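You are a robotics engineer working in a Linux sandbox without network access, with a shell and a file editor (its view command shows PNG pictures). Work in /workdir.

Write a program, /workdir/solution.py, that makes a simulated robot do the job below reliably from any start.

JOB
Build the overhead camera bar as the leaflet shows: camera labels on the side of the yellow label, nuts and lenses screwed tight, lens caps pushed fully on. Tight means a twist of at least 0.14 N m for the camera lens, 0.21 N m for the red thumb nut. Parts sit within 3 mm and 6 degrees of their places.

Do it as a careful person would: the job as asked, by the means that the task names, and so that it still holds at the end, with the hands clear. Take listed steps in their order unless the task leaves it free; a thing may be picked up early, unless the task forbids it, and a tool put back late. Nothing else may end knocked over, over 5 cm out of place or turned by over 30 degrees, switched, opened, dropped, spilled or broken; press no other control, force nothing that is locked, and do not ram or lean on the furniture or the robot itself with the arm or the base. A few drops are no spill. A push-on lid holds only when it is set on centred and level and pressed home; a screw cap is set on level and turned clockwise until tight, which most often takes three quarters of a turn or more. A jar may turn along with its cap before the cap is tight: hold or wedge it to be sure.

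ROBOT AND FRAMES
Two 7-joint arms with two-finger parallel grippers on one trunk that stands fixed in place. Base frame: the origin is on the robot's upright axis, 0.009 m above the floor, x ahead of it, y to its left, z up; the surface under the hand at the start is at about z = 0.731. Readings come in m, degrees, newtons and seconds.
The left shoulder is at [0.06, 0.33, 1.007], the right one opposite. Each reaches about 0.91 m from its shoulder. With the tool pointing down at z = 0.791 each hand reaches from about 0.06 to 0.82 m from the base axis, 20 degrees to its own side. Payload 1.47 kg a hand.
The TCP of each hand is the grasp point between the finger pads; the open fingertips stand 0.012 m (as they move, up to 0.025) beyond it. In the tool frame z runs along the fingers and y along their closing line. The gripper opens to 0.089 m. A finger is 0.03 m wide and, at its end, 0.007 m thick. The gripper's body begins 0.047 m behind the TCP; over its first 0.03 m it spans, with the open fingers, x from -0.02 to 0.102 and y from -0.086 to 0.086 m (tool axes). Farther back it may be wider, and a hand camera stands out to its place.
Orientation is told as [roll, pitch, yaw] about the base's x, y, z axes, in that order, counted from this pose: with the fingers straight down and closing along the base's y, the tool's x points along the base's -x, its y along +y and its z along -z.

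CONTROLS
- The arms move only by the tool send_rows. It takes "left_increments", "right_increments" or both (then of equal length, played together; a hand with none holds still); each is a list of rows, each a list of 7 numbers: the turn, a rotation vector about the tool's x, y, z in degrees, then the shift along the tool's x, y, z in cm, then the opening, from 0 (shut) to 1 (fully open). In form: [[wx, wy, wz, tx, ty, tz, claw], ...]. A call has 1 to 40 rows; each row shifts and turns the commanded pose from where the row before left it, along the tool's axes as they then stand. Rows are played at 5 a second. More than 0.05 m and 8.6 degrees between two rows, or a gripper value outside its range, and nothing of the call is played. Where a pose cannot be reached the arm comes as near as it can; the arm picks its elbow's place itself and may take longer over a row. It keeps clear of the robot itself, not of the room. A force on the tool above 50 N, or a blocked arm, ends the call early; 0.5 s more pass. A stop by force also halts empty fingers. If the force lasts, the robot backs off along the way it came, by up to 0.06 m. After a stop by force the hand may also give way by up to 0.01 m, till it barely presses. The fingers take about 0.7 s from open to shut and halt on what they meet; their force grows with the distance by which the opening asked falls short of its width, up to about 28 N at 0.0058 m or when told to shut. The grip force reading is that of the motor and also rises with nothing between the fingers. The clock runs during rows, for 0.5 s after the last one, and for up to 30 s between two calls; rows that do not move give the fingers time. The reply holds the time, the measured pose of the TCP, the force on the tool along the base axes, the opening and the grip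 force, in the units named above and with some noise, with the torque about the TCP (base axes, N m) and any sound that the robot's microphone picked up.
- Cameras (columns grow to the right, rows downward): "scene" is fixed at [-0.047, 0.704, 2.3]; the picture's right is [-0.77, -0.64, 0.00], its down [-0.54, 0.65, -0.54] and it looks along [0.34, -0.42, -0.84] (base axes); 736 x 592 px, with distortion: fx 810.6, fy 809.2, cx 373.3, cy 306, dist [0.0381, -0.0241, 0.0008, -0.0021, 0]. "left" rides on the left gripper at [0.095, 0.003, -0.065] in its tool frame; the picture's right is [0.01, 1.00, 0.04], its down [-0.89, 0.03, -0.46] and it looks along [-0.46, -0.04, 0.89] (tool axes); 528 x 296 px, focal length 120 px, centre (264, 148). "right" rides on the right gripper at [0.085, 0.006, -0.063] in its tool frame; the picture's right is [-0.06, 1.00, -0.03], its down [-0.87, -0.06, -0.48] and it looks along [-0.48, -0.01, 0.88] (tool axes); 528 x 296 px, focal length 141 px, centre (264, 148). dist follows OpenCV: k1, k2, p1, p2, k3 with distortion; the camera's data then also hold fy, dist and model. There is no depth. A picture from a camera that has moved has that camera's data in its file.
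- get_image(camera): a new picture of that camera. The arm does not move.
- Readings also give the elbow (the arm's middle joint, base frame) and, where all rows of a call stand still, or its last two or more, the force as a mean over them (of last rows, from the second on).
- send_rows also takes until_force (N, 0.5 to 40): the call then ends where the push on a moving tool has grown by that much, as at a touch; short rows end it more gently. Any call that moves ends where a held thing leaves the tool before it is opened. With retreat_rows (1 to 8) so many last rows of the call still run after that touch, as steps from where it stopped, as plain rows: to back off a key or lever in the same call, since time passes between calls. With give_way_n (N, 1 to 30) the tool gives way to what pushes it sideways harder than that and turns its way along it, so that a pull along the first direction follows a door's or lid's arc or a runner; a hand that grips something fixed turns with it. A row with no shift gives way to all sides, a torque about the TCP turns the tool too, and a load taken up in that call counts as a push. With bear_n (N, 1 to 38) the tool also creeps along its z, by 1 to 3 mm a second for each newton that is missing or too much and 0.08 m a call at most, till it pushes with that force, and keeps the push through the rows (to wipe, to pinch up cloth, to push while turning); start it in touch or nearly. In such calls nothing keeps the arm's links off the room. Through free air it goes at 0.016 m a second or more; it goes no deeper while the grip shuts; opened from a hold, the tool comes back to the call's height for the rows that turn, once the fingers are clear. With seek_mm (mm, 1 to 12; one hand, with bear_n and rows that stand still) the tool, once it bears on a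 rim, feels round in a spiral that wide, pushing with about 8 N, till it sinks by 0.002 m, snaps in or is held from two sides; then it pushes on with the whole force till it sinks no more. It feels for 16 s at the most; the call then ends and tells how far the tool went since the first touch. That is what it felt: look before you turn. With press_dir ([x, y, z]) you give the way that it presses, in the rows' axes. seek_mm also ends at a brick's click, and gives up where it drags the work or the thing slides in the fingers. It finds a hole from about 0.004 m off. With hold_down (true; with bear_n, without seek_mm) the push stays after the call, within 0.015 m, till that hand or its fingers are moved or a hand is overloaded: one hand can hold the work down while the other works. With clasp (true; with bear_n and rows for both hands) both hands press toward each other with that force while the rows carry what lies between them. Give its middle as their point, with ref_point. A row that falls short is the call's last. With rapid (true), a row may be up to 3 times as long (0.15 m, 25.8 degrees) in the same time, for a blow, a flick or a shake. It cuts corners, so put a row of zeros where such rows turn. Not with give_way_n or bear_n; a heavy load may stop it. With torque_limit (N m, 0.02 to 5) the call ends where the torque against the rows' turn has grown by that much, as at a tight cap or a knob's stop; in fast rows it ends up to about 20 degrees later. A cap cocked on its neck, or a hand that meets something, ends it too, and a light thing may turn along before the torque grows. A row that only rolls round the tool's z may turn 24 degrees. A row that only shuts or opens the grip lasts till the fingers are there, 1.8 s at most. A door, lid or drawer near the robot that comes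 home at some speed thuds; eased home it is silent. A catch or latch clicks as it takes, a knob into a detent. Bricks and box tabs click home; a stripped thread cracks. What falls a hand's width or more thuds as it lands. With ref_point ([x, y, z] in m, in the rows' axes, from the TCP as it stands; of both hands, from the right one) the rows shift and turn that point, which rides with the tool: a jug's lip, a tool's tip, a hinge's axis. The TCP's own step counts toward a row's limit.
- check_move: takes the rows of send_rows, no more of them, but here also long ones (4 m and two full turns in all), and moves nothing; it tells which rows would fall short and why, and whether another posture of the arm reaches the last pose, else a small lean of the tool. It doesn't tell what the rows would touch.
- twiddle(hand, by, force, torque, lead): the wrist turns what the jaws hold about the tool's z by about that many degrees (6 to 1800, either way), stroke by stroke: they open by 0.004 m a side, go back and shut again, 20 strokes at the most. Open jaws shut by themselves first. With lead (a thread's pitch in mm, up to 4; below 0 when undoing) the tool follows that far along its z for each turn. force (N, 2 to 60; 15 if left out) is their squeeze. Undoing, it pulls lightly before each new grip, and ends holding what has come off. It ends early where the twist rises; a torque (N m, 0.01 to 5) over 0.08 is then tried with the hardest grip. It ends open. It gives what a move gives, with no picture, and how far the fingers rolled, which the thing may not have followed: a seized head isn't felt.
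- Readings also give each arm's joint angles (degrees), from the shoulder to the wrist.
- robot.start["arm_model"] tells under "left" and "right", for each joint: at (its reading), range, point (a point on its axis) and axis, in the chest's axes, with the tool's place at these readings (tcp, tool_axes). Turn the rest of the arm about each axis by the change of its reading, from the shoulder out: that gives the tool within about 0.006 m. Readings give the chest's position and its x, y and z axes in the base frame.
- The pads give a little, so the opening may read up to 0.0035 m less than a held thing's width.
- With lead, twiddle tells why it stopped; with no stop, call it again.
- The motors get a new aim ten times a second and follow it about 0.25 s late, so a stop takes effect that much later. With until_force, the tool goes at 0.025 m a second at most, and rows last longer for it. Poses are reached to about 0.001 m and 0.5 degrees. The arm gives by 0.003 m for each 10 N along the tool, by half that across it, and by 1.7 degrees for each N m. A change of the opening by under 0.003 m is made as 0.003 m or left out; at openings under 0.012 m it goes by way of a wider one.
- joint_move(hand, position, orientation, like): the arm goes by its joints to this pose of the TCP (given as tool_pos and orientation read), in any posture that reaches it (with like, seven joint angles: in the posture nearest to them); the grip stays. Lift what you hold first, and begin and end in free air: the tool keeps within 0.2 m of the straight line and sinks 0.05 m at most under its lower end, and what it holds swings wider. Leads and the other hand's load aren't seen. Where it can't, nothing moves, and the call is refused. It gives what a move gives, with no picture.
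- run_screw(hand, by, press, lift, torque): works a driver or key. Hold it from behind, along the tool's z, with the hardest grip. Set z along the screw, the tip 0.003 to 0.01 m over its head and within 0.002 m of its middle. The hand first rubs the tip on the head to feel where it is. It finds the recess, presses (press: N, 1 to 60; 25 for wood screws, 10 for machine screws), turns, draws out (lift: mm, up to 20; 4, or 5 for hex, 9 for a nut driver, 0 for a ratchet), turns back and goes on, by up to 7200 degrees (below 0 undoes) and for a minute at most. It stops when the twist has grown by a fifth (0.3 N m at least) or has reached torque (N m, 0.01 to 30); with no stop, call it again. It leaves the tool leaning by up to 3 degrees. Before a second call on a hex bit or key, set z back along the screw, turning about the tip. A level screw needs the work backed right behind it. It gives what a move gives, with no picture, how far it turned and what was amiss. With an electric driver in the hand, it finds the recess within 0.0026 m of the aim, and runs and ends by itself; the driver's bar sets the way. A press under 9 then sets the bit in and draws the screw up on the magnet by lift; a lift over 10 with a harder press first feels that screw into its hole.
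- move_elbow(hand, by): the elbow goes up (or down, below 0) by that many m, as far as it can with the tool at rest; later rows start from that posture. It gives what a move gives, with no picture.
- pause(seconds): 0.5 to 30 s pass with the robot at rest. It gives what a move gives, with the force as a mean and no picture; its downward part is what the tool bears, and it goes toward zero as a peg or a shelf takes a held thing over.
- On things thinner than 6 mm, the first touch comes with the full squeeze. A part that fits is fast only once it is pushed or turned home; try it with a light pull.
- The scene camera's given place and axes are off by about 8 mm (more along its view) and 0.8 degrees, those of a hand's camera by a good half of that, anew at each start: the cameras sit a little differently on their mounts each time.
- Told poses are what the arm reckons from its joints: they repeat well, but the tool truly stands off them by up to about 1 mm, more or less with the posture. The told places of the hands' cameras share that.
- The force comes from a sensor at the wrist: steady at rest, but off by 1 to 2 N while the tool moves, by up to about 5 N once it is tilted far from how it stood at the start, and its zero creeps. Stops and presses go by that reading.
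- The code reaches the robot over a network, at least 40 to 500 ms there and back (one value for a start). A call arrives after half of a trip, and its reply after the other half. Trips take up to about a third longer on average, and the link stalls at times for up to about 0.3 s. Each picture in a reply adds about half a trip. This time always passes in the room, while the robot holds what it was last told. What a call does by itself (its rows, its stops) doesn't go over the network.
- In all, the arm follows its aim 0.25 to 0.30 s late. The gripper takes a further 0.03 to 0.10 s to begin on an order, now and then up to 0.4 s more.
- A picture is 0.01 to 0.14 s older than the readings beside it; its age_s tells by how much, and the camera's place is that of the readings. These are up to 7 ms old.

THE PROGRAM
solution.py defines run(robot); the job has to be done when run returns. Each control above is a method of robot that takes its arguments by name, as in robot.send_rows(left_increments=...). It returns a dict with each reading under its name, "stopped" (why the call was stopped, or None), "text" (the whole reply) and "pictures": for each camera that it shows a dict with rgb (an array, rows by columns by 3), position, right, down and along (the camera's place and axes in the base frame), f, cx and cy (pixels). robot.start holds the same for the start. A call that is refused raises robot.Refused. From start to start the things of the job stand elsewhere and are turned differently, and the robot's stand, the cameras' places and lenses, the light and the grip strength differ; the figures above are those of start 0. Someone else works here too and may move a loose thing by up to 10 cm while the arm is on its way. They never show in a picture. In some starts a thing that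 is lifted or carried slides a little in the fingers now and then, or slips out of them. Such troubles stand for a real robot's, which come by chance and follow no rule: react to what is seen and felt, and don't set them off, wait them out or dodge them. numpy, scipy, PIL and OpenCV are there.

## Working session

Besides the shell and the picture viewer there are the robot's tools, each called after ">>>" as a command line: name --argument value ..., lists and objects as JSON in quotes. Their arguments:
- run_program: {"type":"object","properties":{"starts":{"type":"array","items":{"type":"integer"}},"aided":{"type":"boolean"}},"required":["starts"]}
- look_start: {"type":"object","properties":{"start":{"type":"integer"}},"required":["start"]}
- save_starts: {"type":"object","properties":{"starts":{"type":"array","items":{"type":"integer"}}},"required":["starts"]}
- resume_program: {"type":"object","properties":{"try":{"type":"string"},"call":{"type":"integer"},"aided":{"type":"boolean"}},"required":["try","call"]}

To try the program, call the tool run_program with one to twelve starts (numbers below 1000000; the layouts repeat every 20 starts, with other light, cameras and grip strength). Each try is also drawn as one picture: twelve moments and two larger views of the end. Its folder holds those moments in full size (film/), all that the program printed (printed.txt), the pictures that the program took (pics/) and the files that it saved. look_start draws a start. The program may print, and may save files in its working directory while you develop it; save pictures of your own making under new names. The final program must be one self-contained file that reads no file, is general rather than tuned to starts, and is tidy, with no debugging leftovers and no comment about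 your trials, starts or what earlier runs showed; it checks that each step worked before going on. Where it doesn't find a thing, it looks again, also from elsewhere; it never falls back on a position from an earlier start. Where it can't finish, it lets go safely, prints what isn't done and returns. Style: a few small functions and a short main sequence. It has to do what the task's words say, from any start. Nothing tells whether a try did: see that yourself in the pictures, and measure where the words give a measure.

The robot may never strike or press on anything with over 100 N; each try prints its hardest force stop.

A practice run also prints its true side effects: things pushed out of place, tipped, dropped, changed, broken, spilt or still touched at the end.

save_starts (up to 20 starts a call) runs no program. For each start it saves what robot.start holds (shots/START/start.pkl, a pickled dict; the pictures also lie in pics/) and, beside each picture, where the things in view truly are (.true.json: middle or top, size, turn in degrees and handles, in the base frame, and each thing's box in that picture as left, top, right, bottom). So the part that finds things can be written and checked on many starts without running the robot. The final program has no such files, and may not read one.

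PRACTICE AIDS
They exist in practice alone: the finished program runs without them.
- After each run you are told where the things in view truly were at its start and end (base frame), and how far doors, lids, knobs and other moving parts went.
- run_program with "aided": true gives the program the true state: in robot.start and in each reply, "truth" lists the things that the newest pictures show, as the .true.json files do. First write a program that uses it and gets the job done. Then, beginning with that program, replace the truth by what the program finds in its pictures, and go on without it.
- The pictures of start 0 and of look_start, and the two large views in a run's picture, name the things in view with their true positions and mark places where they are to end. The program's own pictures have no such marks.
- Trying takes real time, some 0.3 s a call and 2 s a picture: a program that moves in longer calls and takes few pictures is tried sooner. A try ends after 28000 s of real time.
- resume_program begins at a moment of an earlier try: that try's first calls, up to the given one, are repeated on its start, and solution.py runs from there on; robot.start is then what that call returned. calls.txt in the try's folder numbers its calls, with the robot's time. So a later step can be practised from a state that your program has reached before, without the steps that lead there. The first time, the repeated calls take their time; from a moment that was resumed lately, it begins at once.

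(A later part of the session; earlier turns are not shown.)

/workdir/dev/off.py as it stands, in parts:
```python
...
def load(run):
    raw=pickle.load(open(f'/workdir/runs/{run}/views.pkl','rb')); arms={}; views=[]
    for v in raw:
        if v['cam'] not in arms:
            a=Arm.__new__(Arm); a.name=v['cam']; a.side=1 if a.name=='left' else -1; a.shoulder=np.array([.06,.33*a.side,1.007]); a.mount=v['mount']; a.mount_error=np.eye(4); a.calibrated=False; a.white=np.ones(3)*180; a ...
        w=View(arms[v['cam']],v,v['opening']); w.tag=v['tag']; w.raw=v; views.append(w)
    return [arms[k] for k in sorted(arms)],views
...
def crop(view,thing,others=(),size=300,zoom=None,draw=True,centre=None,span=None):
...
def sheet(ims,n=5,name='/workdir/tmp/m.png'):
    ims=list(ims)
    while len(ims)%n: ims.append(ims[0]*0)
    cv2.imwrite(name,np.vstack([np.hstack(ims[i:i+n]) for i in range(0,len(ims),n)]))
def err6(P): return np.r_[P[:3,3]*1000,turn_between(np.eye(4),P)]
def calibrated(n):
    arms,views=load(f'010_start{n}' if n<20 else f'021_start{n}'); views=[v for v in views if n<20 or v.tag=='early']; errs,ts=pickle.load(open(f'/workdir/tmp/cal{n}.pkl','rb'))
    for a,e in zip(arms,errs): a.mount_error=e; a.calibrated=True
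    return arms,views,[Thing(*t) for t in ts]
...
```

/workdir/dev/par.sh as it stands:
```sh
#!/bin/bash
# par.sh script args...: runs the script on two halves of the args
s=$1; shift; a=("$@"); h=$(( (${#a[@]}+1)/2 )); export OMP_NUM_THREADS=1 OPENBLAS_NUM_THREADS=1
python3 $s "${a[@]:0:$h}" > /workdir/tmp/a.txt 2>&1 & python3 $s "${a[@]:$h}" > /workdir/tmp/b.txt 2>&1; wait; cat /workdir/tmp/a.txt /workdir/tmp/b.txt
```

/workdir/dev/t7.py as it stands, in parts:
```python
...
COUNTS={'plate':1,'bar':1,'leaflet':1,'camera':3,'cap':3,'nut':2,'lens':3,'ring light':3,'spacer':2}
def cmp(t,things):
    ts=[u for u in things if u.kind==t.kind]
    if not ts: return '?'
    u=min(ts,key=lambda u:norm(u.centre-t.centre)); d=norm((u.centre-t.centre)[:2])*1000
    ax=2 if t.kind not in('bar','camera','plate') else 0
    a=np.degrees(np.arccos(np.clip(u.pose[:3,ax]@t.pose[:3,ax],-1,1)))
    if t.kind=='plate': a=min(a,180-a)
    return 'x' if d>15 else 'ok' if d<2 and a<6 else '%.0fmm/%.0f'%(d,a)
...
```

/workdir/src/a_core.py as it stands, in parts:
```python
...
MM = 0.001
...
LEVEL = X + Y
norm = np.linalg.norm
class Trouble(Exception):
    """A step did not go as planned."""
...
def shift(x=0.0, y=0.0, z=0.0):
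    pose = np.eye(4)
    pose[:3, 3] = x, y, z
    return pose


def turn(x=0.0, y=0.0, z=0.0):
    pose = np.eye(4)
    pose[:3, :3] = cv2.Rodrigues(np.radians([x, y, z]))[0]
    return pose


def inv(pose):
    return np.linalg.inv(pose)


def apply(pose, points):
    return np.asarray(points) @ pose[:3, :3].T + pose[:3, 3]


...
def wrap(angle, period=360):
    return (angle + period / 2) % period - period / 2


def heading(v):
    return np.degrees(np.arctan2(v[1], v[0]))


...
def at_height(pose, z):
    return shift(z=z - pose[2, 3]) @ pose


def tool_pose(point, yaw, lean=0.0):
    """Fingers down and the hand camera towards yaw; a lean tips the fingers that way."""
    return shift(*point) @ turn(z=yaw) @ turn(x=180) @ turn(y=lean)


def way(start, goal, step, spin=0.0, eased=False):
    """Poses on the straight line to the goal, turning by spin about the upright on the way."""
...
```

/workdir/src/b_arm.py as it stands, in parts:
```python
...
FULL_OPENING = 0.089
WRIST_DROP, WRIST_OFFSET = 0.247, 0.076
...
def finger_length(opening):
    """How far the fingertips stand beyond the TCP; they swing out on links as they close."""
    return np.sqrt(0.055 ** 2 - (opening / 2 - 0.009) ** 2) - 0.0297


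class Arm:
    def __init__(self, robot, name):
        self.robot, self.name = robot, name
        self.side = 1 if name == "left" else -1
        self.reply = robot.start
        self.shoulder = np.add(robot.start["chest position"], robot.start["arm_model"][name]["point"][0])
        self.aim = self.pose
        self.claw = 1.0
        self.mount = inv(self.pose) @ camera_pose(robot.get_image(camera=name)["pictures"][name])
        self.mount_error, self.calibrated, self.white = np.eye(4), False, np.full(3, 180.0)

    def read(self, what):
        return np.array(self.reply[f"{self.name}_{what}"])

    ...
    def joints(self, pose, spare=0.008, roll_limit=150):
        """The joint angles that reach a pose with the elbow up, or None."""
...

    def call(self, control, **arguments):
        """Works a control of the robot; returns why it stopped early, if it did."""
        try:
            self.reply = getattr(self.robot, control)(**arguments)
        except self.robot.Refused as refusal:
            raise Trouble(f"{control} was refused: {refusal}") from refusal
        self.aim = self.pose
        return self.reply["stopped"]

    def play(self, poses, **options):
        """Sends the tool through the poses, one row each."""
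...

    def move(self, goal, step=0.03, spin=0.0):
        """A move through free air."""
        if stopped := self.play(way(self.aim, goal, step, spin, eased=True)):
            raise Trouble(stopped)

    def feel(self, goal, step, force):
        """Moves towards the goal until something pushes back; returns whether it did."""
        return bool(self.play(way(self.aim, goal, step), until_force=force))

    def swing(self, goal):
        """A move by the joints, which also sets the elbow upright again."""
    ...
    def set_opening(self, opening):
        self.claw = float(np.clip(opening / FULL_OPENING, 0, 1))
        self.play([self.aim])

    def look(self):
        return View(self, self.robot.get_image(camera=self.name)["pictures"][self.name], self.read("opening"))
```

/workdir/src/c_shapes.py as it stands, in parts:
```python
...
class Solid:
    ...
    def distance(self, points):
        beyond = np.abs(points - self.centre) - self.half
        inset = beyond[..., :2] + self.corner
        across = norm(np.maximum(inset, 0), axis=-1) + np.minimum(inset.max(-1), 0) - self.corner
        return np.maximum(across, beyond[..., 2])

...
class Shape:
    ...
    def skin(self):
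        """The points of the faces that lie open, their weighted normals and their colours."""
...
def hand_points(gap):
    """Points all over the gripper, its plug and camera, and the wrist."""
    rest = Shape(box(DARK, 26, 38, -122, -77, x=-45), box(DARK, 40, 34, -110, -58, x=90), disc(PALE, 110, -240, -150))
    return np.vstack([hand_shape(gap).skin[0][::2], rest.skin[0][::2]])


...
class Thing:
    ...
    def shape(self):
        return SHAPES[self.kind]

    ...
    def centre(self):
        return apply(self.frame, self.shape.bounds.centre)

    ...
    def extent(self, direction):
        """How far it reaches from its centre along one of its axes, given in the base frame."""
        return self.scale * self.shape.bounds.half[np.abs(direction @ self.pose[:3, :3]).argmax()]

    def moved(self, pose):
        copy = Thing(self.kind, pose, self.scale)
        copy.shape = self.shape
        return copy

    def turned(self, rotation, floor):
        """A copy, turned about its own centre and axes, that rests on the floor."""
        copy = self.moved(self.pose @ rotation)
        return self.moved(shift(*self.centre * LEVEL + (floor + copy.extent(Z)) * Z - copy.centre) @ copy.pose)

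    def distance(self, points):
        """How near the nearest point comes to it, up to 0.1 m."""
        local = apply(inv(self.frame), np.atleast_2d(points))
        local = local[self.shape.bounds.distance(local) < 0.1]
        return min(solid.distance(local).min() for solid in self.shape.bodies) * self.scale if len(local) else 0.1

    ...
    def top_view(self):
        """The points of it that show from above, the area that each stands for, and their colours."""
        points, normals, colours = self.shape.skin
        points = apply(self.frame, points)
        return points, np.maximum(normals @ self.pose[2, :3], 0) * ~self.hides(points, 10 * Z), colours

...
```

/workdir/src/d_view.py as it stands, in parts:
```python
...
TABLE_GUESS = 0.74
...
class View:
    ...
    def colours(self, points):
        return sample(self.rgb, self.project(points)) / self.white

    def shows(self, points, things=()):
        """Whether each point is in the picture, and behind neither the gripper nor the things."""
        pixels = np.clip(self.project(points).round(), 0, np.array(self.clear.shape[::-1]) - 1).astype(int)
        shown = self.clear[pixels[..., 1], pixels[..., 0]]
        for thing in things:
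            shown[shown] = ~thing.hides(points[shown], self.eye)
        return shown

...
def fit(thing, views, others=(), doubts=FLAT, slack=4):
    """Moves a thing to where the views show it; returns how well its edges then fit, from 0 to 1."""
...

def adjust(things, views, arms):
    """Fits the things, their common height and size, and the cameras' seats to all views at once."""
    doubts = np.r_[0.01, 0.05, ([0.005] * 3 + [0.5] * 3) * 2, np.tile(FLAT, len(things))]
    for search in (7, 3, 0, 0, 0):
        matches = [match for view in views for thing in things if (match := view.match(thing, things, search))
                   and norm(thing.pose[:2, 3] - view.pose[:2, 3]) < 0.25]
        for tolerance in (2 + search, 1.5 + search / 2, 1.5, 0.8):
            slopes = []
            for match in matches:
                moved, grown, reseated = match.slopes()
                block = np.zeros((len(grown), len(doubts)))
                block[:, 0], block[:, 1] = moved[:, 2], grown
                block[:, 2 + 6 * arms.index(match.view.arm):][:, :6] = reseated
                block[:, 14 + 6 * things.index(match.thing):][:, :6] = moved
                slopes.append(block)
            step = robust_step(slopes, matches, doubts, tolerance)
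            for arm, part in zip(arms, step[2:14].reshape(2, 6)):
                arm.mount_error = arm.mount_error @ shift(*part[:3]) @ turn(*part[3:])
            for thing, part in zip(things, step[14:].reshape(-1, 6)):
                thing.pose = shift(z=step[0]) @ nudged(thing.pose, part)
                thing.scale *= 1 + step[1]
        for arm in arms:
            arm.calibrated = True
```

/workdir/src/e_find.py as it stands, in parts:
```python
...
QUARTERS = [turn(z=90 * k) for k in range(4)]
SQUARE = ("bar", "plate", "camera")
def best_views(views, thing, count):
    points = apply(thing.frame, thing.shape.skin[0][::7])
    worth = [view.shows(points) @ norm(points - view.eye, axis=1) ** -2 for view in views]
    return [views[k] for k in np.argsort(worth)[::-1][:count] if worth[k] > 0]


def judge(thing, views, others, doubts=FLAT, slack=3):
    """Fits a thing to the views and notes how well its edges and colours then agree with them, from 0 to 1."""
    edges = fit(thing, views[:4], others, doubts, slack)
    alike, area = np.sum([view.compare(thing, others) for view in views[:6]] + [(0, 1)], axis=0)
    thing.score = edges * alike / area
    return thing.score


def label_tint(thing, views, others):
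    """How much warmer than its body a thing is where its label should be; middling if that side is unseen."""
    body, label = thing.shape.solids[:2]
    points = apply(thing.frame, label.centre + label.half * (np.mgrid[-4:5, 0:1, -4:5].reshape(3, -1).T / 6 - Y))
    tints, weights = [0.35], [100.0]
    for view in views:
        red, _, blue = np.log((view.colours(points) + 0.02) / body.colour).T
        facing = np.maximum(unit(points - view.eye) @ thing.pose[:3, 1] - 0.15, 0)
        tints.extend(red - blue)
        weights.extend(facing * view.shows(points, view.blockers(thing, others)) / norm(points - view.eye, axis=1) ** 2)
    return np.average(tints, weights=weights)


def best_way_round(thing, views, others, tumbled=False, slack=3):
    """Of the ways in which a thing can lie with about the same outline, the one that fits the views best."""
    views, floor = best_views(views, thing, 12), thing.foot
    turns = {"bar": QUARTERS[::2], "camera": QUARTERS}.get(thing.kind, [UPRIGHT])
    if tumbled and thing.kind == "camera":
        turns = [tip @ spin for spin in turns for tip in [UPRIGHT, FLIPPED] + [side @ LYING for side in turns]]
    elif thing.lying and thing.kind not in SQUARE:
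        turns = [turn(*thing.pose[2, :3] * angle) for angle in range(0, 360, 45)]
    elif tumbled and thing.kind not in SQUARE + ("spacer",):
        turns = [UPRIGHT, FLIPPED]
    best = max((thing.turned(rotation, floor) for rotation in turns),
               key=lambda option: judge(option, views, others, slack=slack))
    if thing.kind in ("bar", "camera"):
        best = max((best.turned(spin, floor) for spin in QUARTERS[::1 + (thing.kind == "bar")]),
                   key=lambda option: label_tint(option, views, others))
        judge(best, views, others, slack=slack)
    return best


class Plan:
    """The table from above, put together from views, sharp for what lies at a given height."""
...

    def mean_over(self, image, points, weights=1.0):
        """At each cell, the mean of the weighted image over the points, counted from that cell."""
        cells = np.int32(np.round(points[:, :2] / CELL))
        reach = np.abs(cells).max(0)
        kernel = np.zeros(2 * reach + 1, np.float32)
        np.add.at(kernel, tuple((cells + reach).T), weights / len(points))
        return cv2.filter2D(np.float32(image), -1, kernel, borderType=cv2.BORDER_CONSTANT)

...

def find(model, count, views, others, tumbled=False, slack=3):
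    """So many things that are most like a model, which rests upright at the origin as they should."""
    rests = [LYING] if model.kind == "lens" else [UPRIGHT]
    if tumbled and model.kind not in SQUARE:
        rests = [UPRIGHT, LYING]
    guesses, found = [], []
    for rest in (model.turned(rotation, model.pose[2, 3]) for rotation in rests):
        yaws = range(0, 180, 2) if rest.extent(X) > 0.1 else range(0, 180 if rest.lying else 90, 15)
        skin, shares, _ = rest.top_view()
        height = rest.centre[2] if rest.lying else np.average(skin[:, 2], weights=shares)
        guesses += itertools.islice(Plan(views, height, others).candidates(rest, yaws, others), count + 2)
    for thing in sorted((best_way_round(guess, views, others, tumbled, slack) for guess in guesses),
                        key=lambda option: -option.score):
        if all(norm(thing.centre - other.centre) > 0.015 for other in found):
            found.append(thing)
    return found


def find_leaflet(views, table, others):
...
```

```bash
cd /workdir && python3 - <<'EOF'
p='/workdir/src/e_find.py'; s=open(p).read()
s=s.replace('''    points = apply(thing.frame, label.centre + label.half * (np.mgrid[-4:5, 0:1, -4:5].reshape(3, -1).T / 6 - Y))
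    tints, weights = [0.35], [100.0]
''','''    spots = list(itertools.product((-0.8, -0.7, -0.6, 0.6, 0.7, 0.8), [-1], (-0.5, 0, 0.5)))
    points = apply(thing.frame, label.centre + label.half * spots)
    tints, weights = [0.4 if thing.kind == "bar" else 0.8], [10.0]
''')
s=s.replace('''        best = max((best.turned(spin, floor) for spin in QUARTERS[::1 + (thing.kind == "bar")]),
                   key=lambda option: label_tint(option, views, others))
''','''        options = [best.turned(spin, floor) for spin in QUARTERS[::2 if thing.kind == "bar" else 1]]
        best = max(options, key=lambda option: label_tint(option, views, others) + 0.1 * (option is options[0]))
''')
open(p,'w').write(s)

p='/workdir/src/b_arm.py'; s=open(p).read()
s=s.replace('''    def call(self, control''','''    def bearing(self, pose):
        return heading(pose[:3, 3] - WRIST_DROP * pose[:3, 2] - self.shoulder)

    def yaw(self, pose):
        """The yaw of a tool pose, counted on as the wrist would have to turn."""
        return self.bearing(pose) + wrap(heading(pose[:3, 1]) + 90 - self.bearing(pose))

    def drawn_in(self, pose):
        """An upright pose near the shoulder, in the same direction and as high."""
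        spot = self.shoulder + 0.42 * turn(z=self.bearing(pose))[:3, 0]
        return at_height(tool_pose(spot, self.yaw(pose)), pose[2, 3])

    def call(self, control''')
s=s.replace('''        self.claw = 1.0
''','''        self.claw, self.held = 1.0, None
''')
s=s.replace('''    def move(self, goal, step=0.03, spin=0.0):
        """A move through free air."""
        if stopped := self.play(way(self.aim, goal, step, spin, eased=True)):
            raise Trouble(stopped)
''','''    def way(self, start, goal, step=0.03):
        return way(start, goal, step, self.yaw(goal) - self.yaw(start), eased=True)

    def move(self, goal, step=0.03):
        """A move through free air."""
        if stopped := self.play(self.way(self.aim, goal, step)):
            raise Trouble(stopped)
''')
open(p,'w').write(s)
EOF
cat > src/f_bench.py <<'EOF'
# ---------------------------------------------------------------- the workplace

CRUISE = 0.16
RECOGNISED = 0.17
REST_HEIGHT = 0.011


class Bench:
    """What is known of the table and the things on it, and how the arms get about over them."""

    def __init__(self, robot, seats):
        self.arms = [Arm(robot, "left"), Arm(robot, "right")]
        self.parked = set()
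        self.open_seats = list(seats)
        self.table, self.scale = TABLE_GUESS, 1.0
        self.bar, self.loose, self.fixtures, self.free_spots = None, [], [], []

    @property
    def things(self):
        return [self.bar] * bool(self.bar) + self.loose + self.fixtures

    def model(self, kind, height=0.0):
        return Thing(kind, shift(z=self.table + height), self.scale)

    def room(self, points, *but):
        """The distance from the points to the nearest thing."""
        low, high = points.min(0), points.max(0)
        return min([thing.distance(points) for thing in self.things if thing not in but
                    and norm(np.clip(thing.centre, low, high) - thing.centre) < norm(thing.shape.bounds.half) + 0.06]
                   + [0.06])

    def ease(self, arm, pose, opening, *but):
        """How well an arm can stand at a pose: 0 if it cannot, up to 1 with room and joint travel to spare."""
        angles = arm.joints(pose)
        if not angles or not arm.joints(at_height(pose, self.table + CRUISE)):
            return 0.0
        points = apply(pose, hand_points(round(opening / 2 / MM)))
        room = self.room(points, *but) if points[:, 2].min() > self.table else 0.0
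        return np.clip(room / 0.015, 0, 1) * (1 - (angles[6] / 200) ** 2) * min(angles[5] / 40, 1)

    def is_free(self, arm, pose):
        points = hand_points(round(arm.claw * FULL_OPENING / 2 / MM))
        if arm.held:
            points = np.vstack([points, apply(arm.held.frame, arm.held.shape.skin[0])])
        return arm.joints(pose, spare=0.002, roll_limit=170) and self.room(apply(pose, points)) > 2 * MM

    def lift(self, arm):
        if arm.aim[2, 3] < self.table + CRUISE - 0.01:
            arm.move(at_height(arm.aim, self.table + CRUISE), 0.02)

    def park(self, arm):
        if arm not in self.parked:
            self.lift(arm)
            arm.move(arm.drawn_in(at_height(arm.aim, 1.0)))
            arm.swing(tool_pose([0.3, arm.side * 0.62, 1.02], arm.side * 50))
            self.parked.add(arm)

    def go_over(self, arm, goal):
        """Takes a hand to the cruising height over a pose, with the other arm out of its way."""
        self.park(self.arms[arm is self.arms[0]])
        self.parked.discard(arm)
        self.lift(arm)
        goal = at_height(goal, self.table + CRUISE)
        for stops in ([goal], [arm.drawn_in(goal), goal], [arm.drawn_in(arm.aim), arm.drawn_in(goal), goal]):
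            if all(self.is_free(arm, pose) for leg in zip([arm.aim] + stops, stops) for pose in arm.way(*leg)[1:]):
                break
        else:
            raise Trouble("there is no free way")
        for stop in stops:
            arm.move(stop)
            if abs(arm.read("joint angles")[2]) > 20:
                arm.swing(stop)

    def view_from(self, arm, spot, twist):
        """A list with a view from straight over a spot; it is empty if the camera cannot get there."""
        for yaw, lean in itertools.product((twist, twist / 2, 0), (0, 15, 30)):
            pose = tool_pose(spot * LEVEL + (self.table + CRUISE) * Z, heading(spot - arm.shoulder) + yaw, lean)
            pose = shift(*(spot - (pose @ arm.mount)[:3, 3]) * LEVEL) @ pose
            if self.ease(arm, pose, FULL_OPENING) > 0.3:
                self.go_over(arm, pose)
                return [arm.look()]
        return []

    def look_round(self, thing):
        """Views of a thing from three sides."""
        arm = min(self.arms, key=lambda arm: norm(thing.centre - arm.shoulder) + 0.15 * (arm in self.parked))
        around = shift(*thing.centre) @ turn(z=heading(thing.centre - arm.shoulder))
        spots = apply(around, [(-0.04, 0.13, 0), (0.13, 0, 0), (-0.04, -0.13, 0)])
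        return [view for spot in spots
                for view in self.view_from(arm, spot, heading(around[:, 0]) - heading(spot - arm.shoulder))]

    def inspect(self, thing):
        """Looks closely at a thing, to learn exactly how it lies."""
        others = [other for other in self.things if other is not thing]
        best = best_way_round(thing, self.look_round(thing), others, tumbled=thing is not self.bar)
        if best.score < RECOGNISED:
            raise Trouble(f"the {thing.kind} is not where it should be")
        thing.pose, thing.score = best.pose, best.score

    def survey(self, offset=0.0):
        """Looks over the whole table and finds the bar and the parts that are still loose."""
        views = []
        for arm in sorted(self.arms, key=lambda arm: arm in self.parked):
            for row, (x, twist) in enumerate(((0.36, 130), (0.5, 70), (0.77, 0), (0.64, -70))):
                for y in (0.07, 0.23, 0.39, 0.55, 0.68)[::1 if row % 2 else -1]:
                    views += self.view_from(arm, np.array([x, arm.side * y + offset, 0]), arm.side * twist)
        if not self.fixtures:
            self.calibrate(views)
        self.recognise(views)

    def calibrate(self, views):
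        """Measures the table's height, the size of the kit and the cameras' seats, and finds what stands fixed."""
        for slack in (7, 3):
            self.loose = [thing for kind in ("camera", "cap", "nut", "ring light")
                          for thing in find(self.model(kind), self.missing(kind), views, [], slack=slack)
                          if thing.score > 0.1]
            if len(self.loose) < 4:
                raise Trouble("the kit is not to be seen")
            adjust(self.loose, views, self.arms, height_doubt=0.01 * (slack == 7))
            self.table, self.scale = self.loose[0].foot, self.loose[0].scale
            if slack == 7:
                self.free_spots = Plan(views, self.table).free_spots()
                self.touch_table()
        self.loose = []
        plate, self.bar = (self.find_one(model, views) for model in (self.model("plate", REST_HEIGHT), self.model("bar")))
        leaflet = find_leaflet(views, self.table, [plate, self.bar])
        self.fixtures = [leaflet, Thing("leaflet stand", leaflet.pose, 1.05), Thing("plate rest", plate.pose, self.scale)]
        self.inspect(self.bar)

    def touch_table(self):
        """Feels for the table top, whose height the pictures leave in doubt along with that of the cameras."""
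        arm = min(self.arms, key=lambda arm: arm in self.parked)
        pose = tool_pose(self.free_spots[0] + finger_length(0) * Z, heading(self.free_spots[0] - arm.shoulder))
        arm.set_opening(0)
        self.go_over(arm, pose)
        arm.move(shift(z=0.025) @ pose)
        if not arm.feel(shift(z=-0.02) @ pose, MM, 2.5):
            raise Trouble("the table is not to be felt")
        error = arm.pose[2, 3] - pose[2, 3]
        self.lift(arm)
        self.table += error
        for each in self.arms:
            each.mount_error = inv(each.mount) @ shift(z=-error) @ each.mount @ each.mount_error

    def missing(self, kind):
        return sum(seat.kind == kind for seat in self.open_seats)

    def find_one(self, model, views):
        found = find(model, 1, views, self.fixtures[:2])
        if not found or found[0].score < RECOGNISED:
            raise Trouble(f"the {model.kind} is not to be seen")
        return found[0]

    def recognise(self, views):
        if judge(self.bar, best_views(views, self.bar, 8), []) < 0.4:
            self.bar = self.find_one(self.bar.moved(shift(z=self.table)), views)
        self.loose = []
        for kind in ("plate", "camera", "cap", "nut", "lens", "ring light", "spacer"):
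            count, found = self.missing(kind), []
            others = [thing for thing in self.things if thing.kind != "plate rest"]
            for tumbled in (False, True):
                if sum(thing.score > 1.5 * RECOGNISED for thing in found) < count:
                    model = self.model(kind, REST_HEIGHT * (kind == "plate" and not tumbled))
                    found = distinct(found + find(model, count, views, others, tumbled), count)
            if count and kind == self.open_seats[0].kind:
                seated = self.open_seats[0].part(self.bar)
                found = distinct(found + [best_way_round(seated, views, others)], count)
            self.loose += [thing for thing in found if thing.score > RECOGNISED]


EOF
cat > src/g_plan.py <<'EOF'
# ---------------------------------------------------------------- planning

@dataclass(frozen=True)
class Seat:
    """A part's place along the bar and the heights of its foot, in millimetres of the nominal size."""
    kind: str
    along: float
    entry: float  # where it first meets the work
    rest: float  # where it comes to rest
    home: float  # where it ends when fastened

    def part(self, bar, height=None):
        place = np.array([self.along, 0, height or self.rest]) * MM * bar.scale
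        return Thing(self.kind, bar.pose @ shift(*place), bar.scale)

    def holds(self, thing, bar):
        wanted = self.part(bar)
        label_right = thing.kind != "camera" or thing.pose[:3, 1] @ wanted.pose[:3, 1] > 0.99
        return thing.upright and label_right and norm(thing.centre - wanted.centre) < 3 * MM


@dataclass
class Grasp:
    arm: Arm
    pose: np.ndarray
    width: float
    lean: float
    tip_by: float


FINGERTIPS_OVER_FOOT = {"camera": 15, "spacer": 8, "plate": -5, "nut": 6, "lens": 18, "ring light": 3, "cap": 2.5}
FINGER_PLAY = 0.014
PAD = np.mgrid[-15:16, 0:1, -30:1].reshape(3, -1).T * MM
TIPPING = [(60, -90), (-30, 90), (55, -90), (-35, 90)]
LEANS = (0, 15, -15, 25, -25, 35, 45, 55)


def grasp_pose(thing, table, yaw, lean, tip_by=0):
    """Where the tool holds a thing with its pads centred on it, and the width there."""
    pose = tool_pose(0 * Z, yaw, lean)
    width = 2 * thing.extent(pose[:3, 1])
    pad = apply(pose, PAD + finger_length(width) * Z)
    over_foot = FINGERTIPS_OVER_FOOT[thing.kind] if thing.upright else 3
    height = max(thing.foot + (min(over_foot, 6) if lean else over_foot) * MM, table + 1.5 * MM) - pad[:, 2].min()
    point = -pad[pad[:, 2] + height < thing.centre[2] + thing.extent(Z)].mean(0) * LEVEL
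    if tip_by:
        downward = -np.sign(tip_by) * turn(z=yaw)[:3, 0]
        point -= downward * max(((pad + point) @ downward).max() - thing.extent(downward) + 3.5 * MM, 0)
    return shift(*thing.centre * LEVEL + point + height * Z) @ pose, width


def grasps(bench, thing, stances):
    """The grasps that can be made with the given leans and tippings, the easiest first."""
    yaws = np.arange(0, 360, 15)
    if thing.kind in SQUARE or thing.lying:
        yaws = heading(thing.pose[:, 2 if thing.lying else 0]) + np.arange(0, 360, 90 if thing.kind == "camera" else 180)
    rated = []
    for (lean, tip_by), yaw in itertools.product(stances, yaws):
        if tip_by and thing.lying and np.sign(tip_by) * turn(z=yaw)[:3, 0] @ thing.pose[:3, 2] < 0.5:
            continue
        pose, width = grasp_pose(thing, bench.table, yaw, lean, tip_by)
        rated += [(bench.ease(arm, pose, width + FINGER_PLAY, thing) * (1 - abs(lean) / 100),
                   Grasp(arm, pose, width, lean, tip_by)) for arm in bench.arms]
    return [grasp for ease, grasp in sorted(rated, key=lambda entry: -entry[0]) if ease > 0.03]


def destinations(bench, thing, grasp, options):
    """Those of the options, copies of a thing, to which a grasp can take it, the easiest first."""
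    eases = [bench.ease(grasp.arm, option.pose @ inv(thing.pose) @ grasp.pose, grasp.width + FINGER_PLAY, thing)
             for option in options]
    return [options[k] for k in np.argsort(eases)[::-1] if eases[k] > 0.1]


def seating_move(bench, thing, seat):
    """A grasp and a destination that take a thing straight to its seat, or None."""
    wanted = seat.part(bench.bar)
    options = [wanted.moved(wanted.pose @ turn(z=yaw))
               for yaw in range(0, 360, {"camera": 360, "plate": 180}.get(thing.kind, 15))]
    for grasp in grasps(bench, thing, [(lean, 0) for lean in (LEANS if thing.kind == "plate" else [0])]):
        for goal in destinations(bench, thing, grasp, options):
            return grasp, goal
    return None


def staging_move(bench, thing, seat):
    """A grasp and a destination on the table from which a thing can be taken further, or None."""
    tipping = [] if thing.upright else grasps(bench, thing, TIPPING)
    for grasp in tipping[:4] + grasps(bench, thing, [(lean, 0) for lean in LEANS])[:6]:
        tipped = thing.turned(turn(*grasp.tip_by * grasp.pose[:3, 1] @ thing.pose[:3, :3]), bench.table)
        centred = shift(*-tipped.centre * LEVEL) @ tipped.pose
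        for spot in bench.free_spots:
            options = [thing.moved(shift(*spot * LEVEL) @ turn(z=yaw) @ centred) for yaw in range(0, 360, 20)]
            for goal in destinations(bench, thing, grasp, options):
                if (bench.room(apply(goal.frame, goal.shape.skin[0]), thing) > 0.03
                        and (seating_move(bench, goal, seat) if goal.upright else grasps(bench, goal, TIPPING))):
                    return grasp, goal
    return None


EOF
python3 - <<'EOF'
p='/workdir/src/e_find.py'; s=open(p).read()
s=s.replace('''    guesses, found = [], []
''','''    guesses = []
''')
s=s.replace('''    for thing in sorted((best_way_round(guess, views, others, tumbled, slack) for guess in guesses),
                        key=lambda option: -option.score):
        if all(norm(thing.centre - other.centre) > 0.015 for other in found):
            found.append(thing)
    return found
''','''    return distinct([best_way_round(guess, views, others, tumbled, slack) for guess in guesses], count)
''')
s=s.replace('''def find(model,''','''def distinct(things, count):
    """So many of the best fitting things, no two of them in one place."""
    kept = []
    for thing in sorted(things, key=lambda option: -option.score):
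        if all(norm(thing.centre - other.centre) > 0.018 for other in kept):
            kept.append(thing)
    return kept[:count]


def find(model,''')
s=s.replace('''    def mean_over(self''','''    def free_spots(self):
        """Places with bare table all round them, those that are handiest for both arms first."""
        free = (ndimage.uniform_filter(np.float32(self.bare), 60) > 0.97) & ndimage.minimum_filter(self.bare, 25)
        spots = self.points[::25, ::25][free[::25, ::25]]
        return sorted((spot for spot in spots if spot[0] > 0.32), key=lambda spot: norm(spot[:2] - (0.42, 0)))[:25]

    def mean_over(self''')
open(p,'w').write(s)
p='/workdir/src/d_view.py'; s=open(p).read()
s=s.replace("def adjust(things, views, arms):","def adjust(things, views, arms, height_doubt=0.01):").replace("doubts = np.r_[0.01, 0.05,","doubts = np.r_[height_doubt, 0.05,")
open(p,'w').write(s)
EOF
cat > dev/t13.py <<'EOF'
# bootstrap test on recorded surveys
NOMAIN=1
exec(open('/workdir/dev/t7.py').read())
SEATS=[Seat(k,0,20,14,14) for k,c in COUNTS.items() for _ in range(c) if k not in('bar','leaflet')][1:]+[Seat('plate',0,1,1,1)]
for n in map(int,sys.argv[1:]):
    arms0,_,things=calibrated(n); bar=[t for t in things if t.kind=='bar'][0]
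    arms,views=load(f'021_start{n}'); views=[v for v in views if v.tag=='early']
    b=Bench.__new__(Bench); b.arms=arms; b.open_seats=SEATS; b.table,b.scale=TABLE_GUESS,1.0; b.bar,b.loose,b.fixtures=None,[],[]
    def touch():
        e=bar.foot-b.table; print('  pass1',len(b.loose),' '.join('%.2f:%s'%(t.score,cmp(t,things)) for t in b.loose),'dz %.1f'%(e*1000),'s %.3f'%(b.scale/bar.scale),len(b.free_spots),b.free_spots[0]); b.table+=e
        for a in arms: a.mount_error=inv(a.mount)@shift(z=-e)@a.mount@a.mount_error
    b.touch_table=touch; b.inspect=lambda t:0
    t0=time.time(); b.calibrate(views); t1=time.time(); b.recognise(views)
    print(n,'%.0fs %.0fs'%(t1-t0,time.time()-t1),[np.round(err6(inv(a.mount_error)@c.mount_error),1) for a,c in zip(arms0,arms)],'s %.3f'%(b.scale/bar.scale))
    print('  ',len(b.loose),' '.join('%s%.2f:%s'%(t.kind[:3],t.score,cmp(t,things)) for t in [b.bar]+b.loose))
EOF
dev/par.sh dev/t13.py 40 22 23 28 39 26 25 27
```

```text
  pass1 9 0.17:ok 0.17:0mm/180 0.12:0mm/90 0.14:ok 0.11:ok 0.11:ok 0.22:ok 0.19:ok 0.19:ok dz -0.1 s 0.988 25 [0.4035 0.0758 0.7302]
40 22s 12s [array([ 0.3, -0.4,  0.2, -0.1, -0.1, -0. ]), array([-0.1,  0.1,  0.2, -0. ,  0. , -0. ])] s 0.986
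   17 bar0.43:ok pla0.56:ok cam0.40:ok cam0.39:ok cam0.38:ok cap0.55:ok cap0.52:ok cap0.48:ok nut0.34:? nut0.34:? len0.58:ok len0.56:ok len0.52:ok rin0.66:ok rin0.48:ok rin0.37:ok spa0.43:ok spa0.36:ok
  pass1 11 0.31:ok 0.28:ok 0.25:ok 0.50:ok 0.39:ok 0.32:ok 0.14:? 0.14:? 0.28:ok 0.27:ok 0.23:ok dz -0.5 s 0.987 25 [0.4062 0.0241 0.7355]
22 22s 15s [array([ 0.4, -1. ,  0.1, -0.2, -0. ,  0. ]), array([-0.7, -1.1, -0.5, -0.2,  0.2,  0.1])] s 0.987
   17 bar0.42:ok pla0.50:ok cam0.45:ok cam0.42:ok cam0.40:ok cap0.61:ok cap0.51:ok cap0.51:ok nut0.27:? nut0.22:? len0.57:ok len0.54:ok len0.52:ok rin0.55:ok rin0.41:ok rin0.30:ok spa0.57:ok spa0.55:ok
  pass1 9 0.15:ok 0.14:ok 0.13:ok 0.19:ok 0.16:ok 0.14:ok 0.22:ok 0.20:ok 0.19:ok dz -0.3 s 0.987 25 [0.3565 0.0749 0.7351]
23 21s 12s [array([-0.2, -0. ,  0.1, -0. ,  0. ,  0. ]), array([-0.1, -0.4,  0.3, -0.1,  0. ,  0. ])] s 0.987
   17 bar0.45:ok pla0.51:ok cam0.46:ok cam0.43:ok cam0.40:ok cap0.66:ok cap0.65:ok cap0.63:ok nut0.46:? nut0.45:? len0.56:ok len0.54:ok len0.51:ok rin0.62:ok rin0.62:ok rin0.41:ok spa0.45:ok spa0.38:ok
  pass1 10 0.15:ok 0.14:ok 0.26:ok 0.25:ok 0.21:ok 0.17:? 0.16:? 0.28:ok 0.26:ok 0.25:ok dz -0.4 s 0.993 25 [ 0.4065 -0.0206  0.745 ]
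28 22s 12s [array([0.2, 0.3, 0. , 0.1, 0. , 0. ]), array([ 0.2, -0.2,  0.1, -0. ,  0. , -0. ])] s 0.992
   17 bar0.47:ok pla0.51:ok cam0.40:ok cam0.37:ok cam0.32:ok cap0.65:ok cap0.57:ok cap0.57:ok nut0.34:? nut0.32:? len0.50:ok len0.50:ok len0.49:ok rin0.74:ok rin0.74:ok rin0.66:ok spa0.57:ok spa0.51:ok
  pass1 11 0.17:ok 0.17:ok 0.14:ok 0.23:ok 0.19:ok 0.14:ok 0.16:? 0.14:? 0.25:ok 0.25:ok 0.25:ok dz -0.6 s 0.990 25 [0.3572 0.0268 0.7345]
39 21s 14s [array([ 0.2,  0.3,  0.5,  0.1, -0.1, -0.1]), array([ 0.2, -0. ,  0.2, -0. , -0. , -0. ])] s 0.990
   16 bar0.52:ok pla0.52:ok cam0.44:ok cam0.36:ok cam0.36:ok cap0.68:ok cap0.67:ok cap0.63:ok nut0.37:? nut0.33:? len0.58:ok len0.58:2mm/179 len0.54:ok rin0.73:ok rin0.67:ok rin0.60:ok spa0.64:ok
  pass1 7 0.22:ok 0.19:ok 0.15:0mm/90 0.10:ok 0.24:ok 0.18:ok 0.17:ok dz -0.6 s 0.994 25 [ 0.4046 -0.0208  0.7358]
26 21s 13s [array([-0.2, -0.4, -0. , -0.1,  0.1,  0. ]), array([ 0.1, -0.8,  0. , -0.1, -0. , -0. ])] s 0.992
   17 bar0.49:ok pla0.61:ok cam0.51:ok cam0.48:ok cam0.46:ok cap0.70:ok cap0.64:ok cap0.63:ok nut0.38:? nut0.37:? len0.61:ok len0.58:2mm/180 len0.57:ok rin0.71:ok rin0.42:ok rin0.41:ok spa0.57:ok spa0.47:ok
  pass1 8 0.16:ok 0.14:ok 0.17:ok 0.15:ok 0.13:ok 0.19:ok 0.18:x 0.18:x dz 0.6 s 0.994 25 [ 0.409  -0.0236  0.7345]
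25 21s 15s [array([ 0.3,  0.1, -0.2,  0. , -0.1, -0. ]), array([ 0.4, -0.4, -0.1, -0.1, -0.1, -0.1])] s 0.993
   16 bar0.51:ok pla0.61:ok cam0.47:ok cam0.46:ok cam0.41:ok cap0.49:ok cap0.49:ok cap0.45:ok nut0.29:? len0.61:ok len0.60:ok len0.57:ok rin0.69:ok rin0.35:ok rin0.33:ok spa0.70:ok spa0.62:ok
  pass1 11 0.12:ok 0.12:0mm/90 0.11:ok 0.26:ok 0.21:ok 0.17:ok 0.17:? 0.16:? 0.28:ok 0.27:ok 0.27:ok dz 0.0 s 0.991 25 [ 0.4055 -0.0178  0.7334]
27 21s 12s [array([-0.2,  0. ,  0.2,  0. ,  0.1,  0. ]), array([-0. , -0.2,  0. , -0. ,  0. ,  0. ])] s 0.991
   17 bar0.56:ok pla0.57:ok cam0.42:ok cam0.39:ok cam0.38:ok cap0.58:ok cap0.53:ok cap0.53:ok nut0.44:? nut0.43:? len0.62:ok len0.60:ok len0.58:ok rin0.76:ok rin0.75:ok rin0.68:ok spa0.54:ok spa0.43:ok
```

```bash
cd /workdir && cat > dev/t12.py <<'EOF'
exec(open('/workdir/dev/off.py').read())
ims=[]
for n in (25,22,40,27):
  arms,views,things=calibrated(n); bar=[t for t in things if t.kind=='bar'][0]
  nuts=find(Thing('nut',shift(z=bar.foot),bar.scale),2,views,[])
  for t in nuts:
    for v in best_views(views,t,2): ims+=[crop(v,t,things,150,draw=d) for d in (0,1)]
  out=[]
  for k in ('nut','camera','cap','lens','ring light','spacer','bar','plate'):
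    t=[t for t in things+nuts if t.kind==k][-1]; vs=best_views(views,t,6); e=fit(t,vs[:4],things); s=judge(t,vs,things)
    p,sh,c=t.top_view(); sel=(sh>0)&(c==t.shape.solids[k=='lens'].colour).all(1)
    col=np.median(np.vstack([v.colours(p[sel])[v.shows(p[sel],[t])] for v in vs]),0)
    out.append('%s e%.2f c%.2f %s'%(k[:3],e,s/e,np.round(col,2)))
  print(n,' | '.join(out))
sheet(ims,8)
EOF
python3 dev/t12.py
```

```text
25 nut e0.55 c0.24 [0.5  0.19 0.14] | cam e0.72 c0.64 [0.17 0.32 0.54] | cap e0.83 c0.58 [0.88 0.46 0.35] | len e0.69 c0.86 [0.24 0.25 0.27] | rin e0.49 c0.82 [0.85 0.87 0.96] | spa e0.78 c0.91 [0.82 0.84 0.91] | bar e0.63 c0.83 [0.71 0.73 0.78] | pla e0.75 c0.94 [0.3  0.31 0.35]
22 nut e0.62 c0.36 [0.64 0.23 0.15] | cam e0.65 c0.57 [0.27 0.39 0.74] | cap e0.80 c0.74 [1.16 0.59 0.32] | len e0.64 c0.82 [0.34 0.34 0.37] | rin e0.50 c0.86 [0.91 0.94 1.01] | spa e0.64 c0.89 [0.86 0.88 0.95] | bar e0.53 c0.95 [0.87 0.89 0.93] | pla e0.67 c0.85 [0.38 0.39 0.44]
40 nut e0.79 c0.40 [0.64 0.25 0.14] | cam e0.61 c0.58 [0.22 0.34 0.65] | cap e0.85 c0.59 [1.03 0.56 0.18] | len e0.66 c0.82 [0.28 0.3  0.3 ] | rin e0.57 c0.87 [0.91 0.95 1.  ] | spa e0.53 c0.83 [0.97 1.01 1.02] | bar e0.56 c0.88 [0.73 0.76 0.78] | pla e0.71 c0.90 [0.33 0.35 0.36]
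27 nut e0.81 c0.51 [0.71 0.29 0.25] | cam e0.69 c0.58 [0.27 0.38 0.58] | cap e0.86 c0.61 [1.01 0.57 0.18] | len e0.72 c0.84 [0.3  0.31 0.32] | rin e0.83 c0.91 [0.99 1.01 1.04] | spa e0.60 c0.88 [0.84 0.87 0.91] | bar e0.64 c0.91 [0.78 0.8  0.83] | pla e0.70 c0.94 [0.28 0.29 0.31]
```

View /workdir/tmp/m.png

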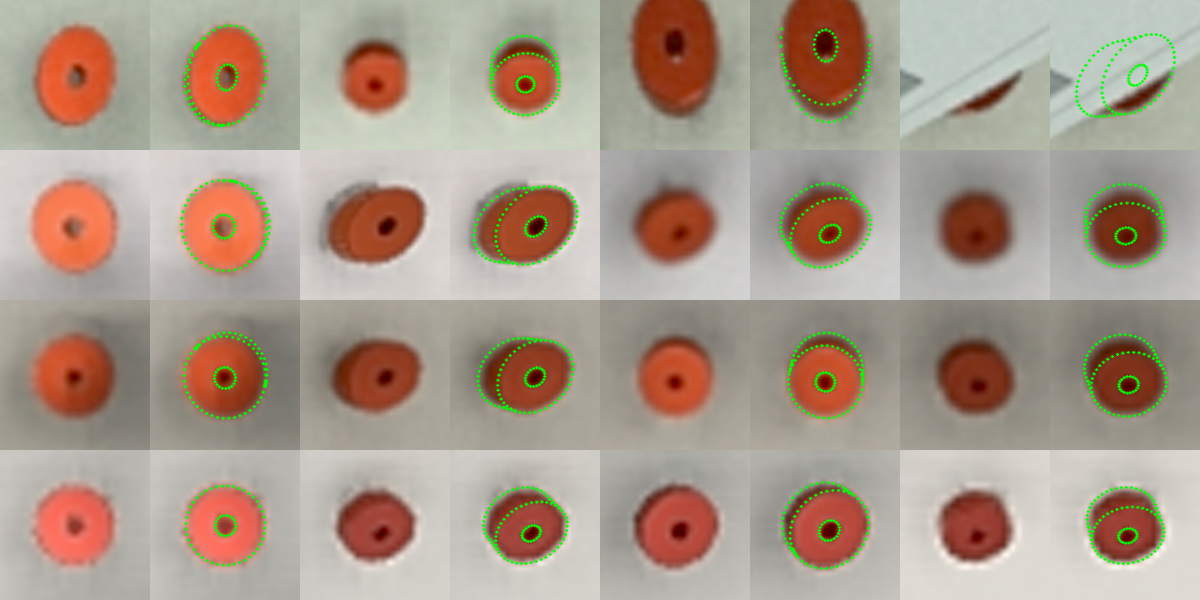

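```bash
cd /workdir && grep -l wiggle dev/*.py; cat dev/e13.py | head -60; ls runs/020_start21; head -c 1500 runs/020_start21/printed.txt
```

```text
S=0.96; Z0=0.7445; BAR=np.array([0.4633,0.0622]); U=np.array([0,1.])
def run(robot):
    L,R=Arm(robot,'left'),Arm(robot,'right')
    def wig(r,pre):
        g=shift(z=-pre)@L.aim; n=18
        L.play([shift(*(r*np.sin(np.pi*k/n)*np.array([np.cos(np.pi*k/3),np.sin(np.pi*k/3),0])))@g for k in range(n+1)])
    def trial(top,bottom,off):
        xy=BAR+U*.125*S+np.array(off)/1000
        L.move(at_height(L.aim,Z0+top),.01); L.move(tool_pose([*xy,Z0+top],0)); out=[np.round((L.pose[:2,3]-BAR-U*.125*S)*1000,1)]; t0=L.reply['clock']
        for k in range(5):
            L.move(at_height(L.aim,Z0+bottom),.0006,until_force=2); out.append('d%.1f'%(1000*(L.pose[2,3]-Z0)))
            if not L.reply['stopped']: break
            if k==0 and off[0]==1: print(L.reply['stopped'])
            wig(.0015+.0005*k,.0013); out.append('w%.1f %s'%(1000*(L.pose[2,3]-Z0),L.read('force')))
        t=tr(L,'ring light',xy,False)[0]; b=tr(L,'camera lens',xy,False)[0]
        print(off,*out,round(L.reply['clock']-t0),t['tilt'],b['centre'][:2],L.read('force'))
    pick(L,np.array([.648,.073]),0,.054*S,.003,'ring light')
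    L.travel(tool_pose([*(BAR+U*.125*S),Z0+.14],0))
    for off in ((0,0),(1,0),(-1,0),(0,1.3),(0,-1.3),(1.5,1),(-1.5,-1),(0,0)): trial(.119,.107,off)
    L.move(at_height(L.aim,Z0+.07),.002,until_force=4); st(L,'down')
calls.txt
film
film.png
pics
printed.txt
solution.py
views.pkl
ring light grip: t=536.8 xy=[0.6475 0.0725] h=24.9 e=[-0.5 -0.5 -0.7] F=[-0.4 -0.1  0. ] T=[ 0.   -0.08 -0.01] w=0.0515 gf=27.8  
ring light up: t=539.4 xy=[0.6474 0.0726] h=138.8 e=[-0.6 -0.4 -1.2] F=[-0.5 -0.2 -0.1] T=[ 0.01 -0.08 -0.02] w=0.0515 gf=27.8  
(0, 0) [-0.2 -0.4] d113.2 w111.8 [-0.5  0.3 -0.3] d107.3 10 0 [0.464, 0.182] [-0.5 -0.1 -0.4]
stopped in row 11 (left hand): the force on the tool changed by as much as was asked; the commanded pose now lies on the row's line, as far along as the tool got
(1, 0) [ 1.1 -0.1] d113.9 w112.6 [-0.8  0.5  0. ] d111.3 w110.3 [-1.9  1.   0. ] d107.5 15 1 [0.464, 0.182] [-0.7  0.3 -0.1]
(-1, 0) [-0.9  0.1] d106.2 5 0 [0.464, 0.182] [-0.2 -0.1 -0.1]
(0, 1.3) [0.1 1.3] d113.7 w112.5 [-1.  -0.6 -0.2] d107.2 10 0 [0.464, 0.183] [-0.3  0.  -0.4]
(0, -1.3) [ 0.4 -1.4] d114.3 w113.6 [-0.7  1.1  2.1] d113.5 w111.7 [-2.3  1.8  0.6] d108.1 w107.0 [-2.3  1.9  0.4] d106.9 21 1 [0.464, 0.182] [-2.2  1.9  0.3]
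(1.5, 1) [2.  0.6] d113.7 w112.5 [-3.2  0.3  0.7] d110.3 w109.2 [-3.1 -0.4  0.1] d107.4 w105.9 [-3.1  0.4  0.7] d106.6 w105.4 [-3.2  0.3  0.1] d106.3 27 1 [0.464, 0.182] [-3.3  0.4 -0.7]
(-1.5, -1) [-1.3 -1. ] d113.5 w112.8 [0.9 2.1 0.4] d106.6 10 1 [0.463, 0.182] [0.  0.4 0.1]
(0, 0) [ 0.3 -0.6] d112.9 w111.4 [-0.5  0.  -0.4] d107.0 10 1 [0.464, 0.182] [-0.5 -0.1  0. ]
down: t=669.3 xy=[0.4633 0.1818] h=77.8 e=[0. 0. 0.] F=[-0.5  0.2 -0.1] T=[-0.05 -0.09  0.01] w=0.0515 gf=27.7 stopped in row 18 (left hand): the force on the tool changed
```

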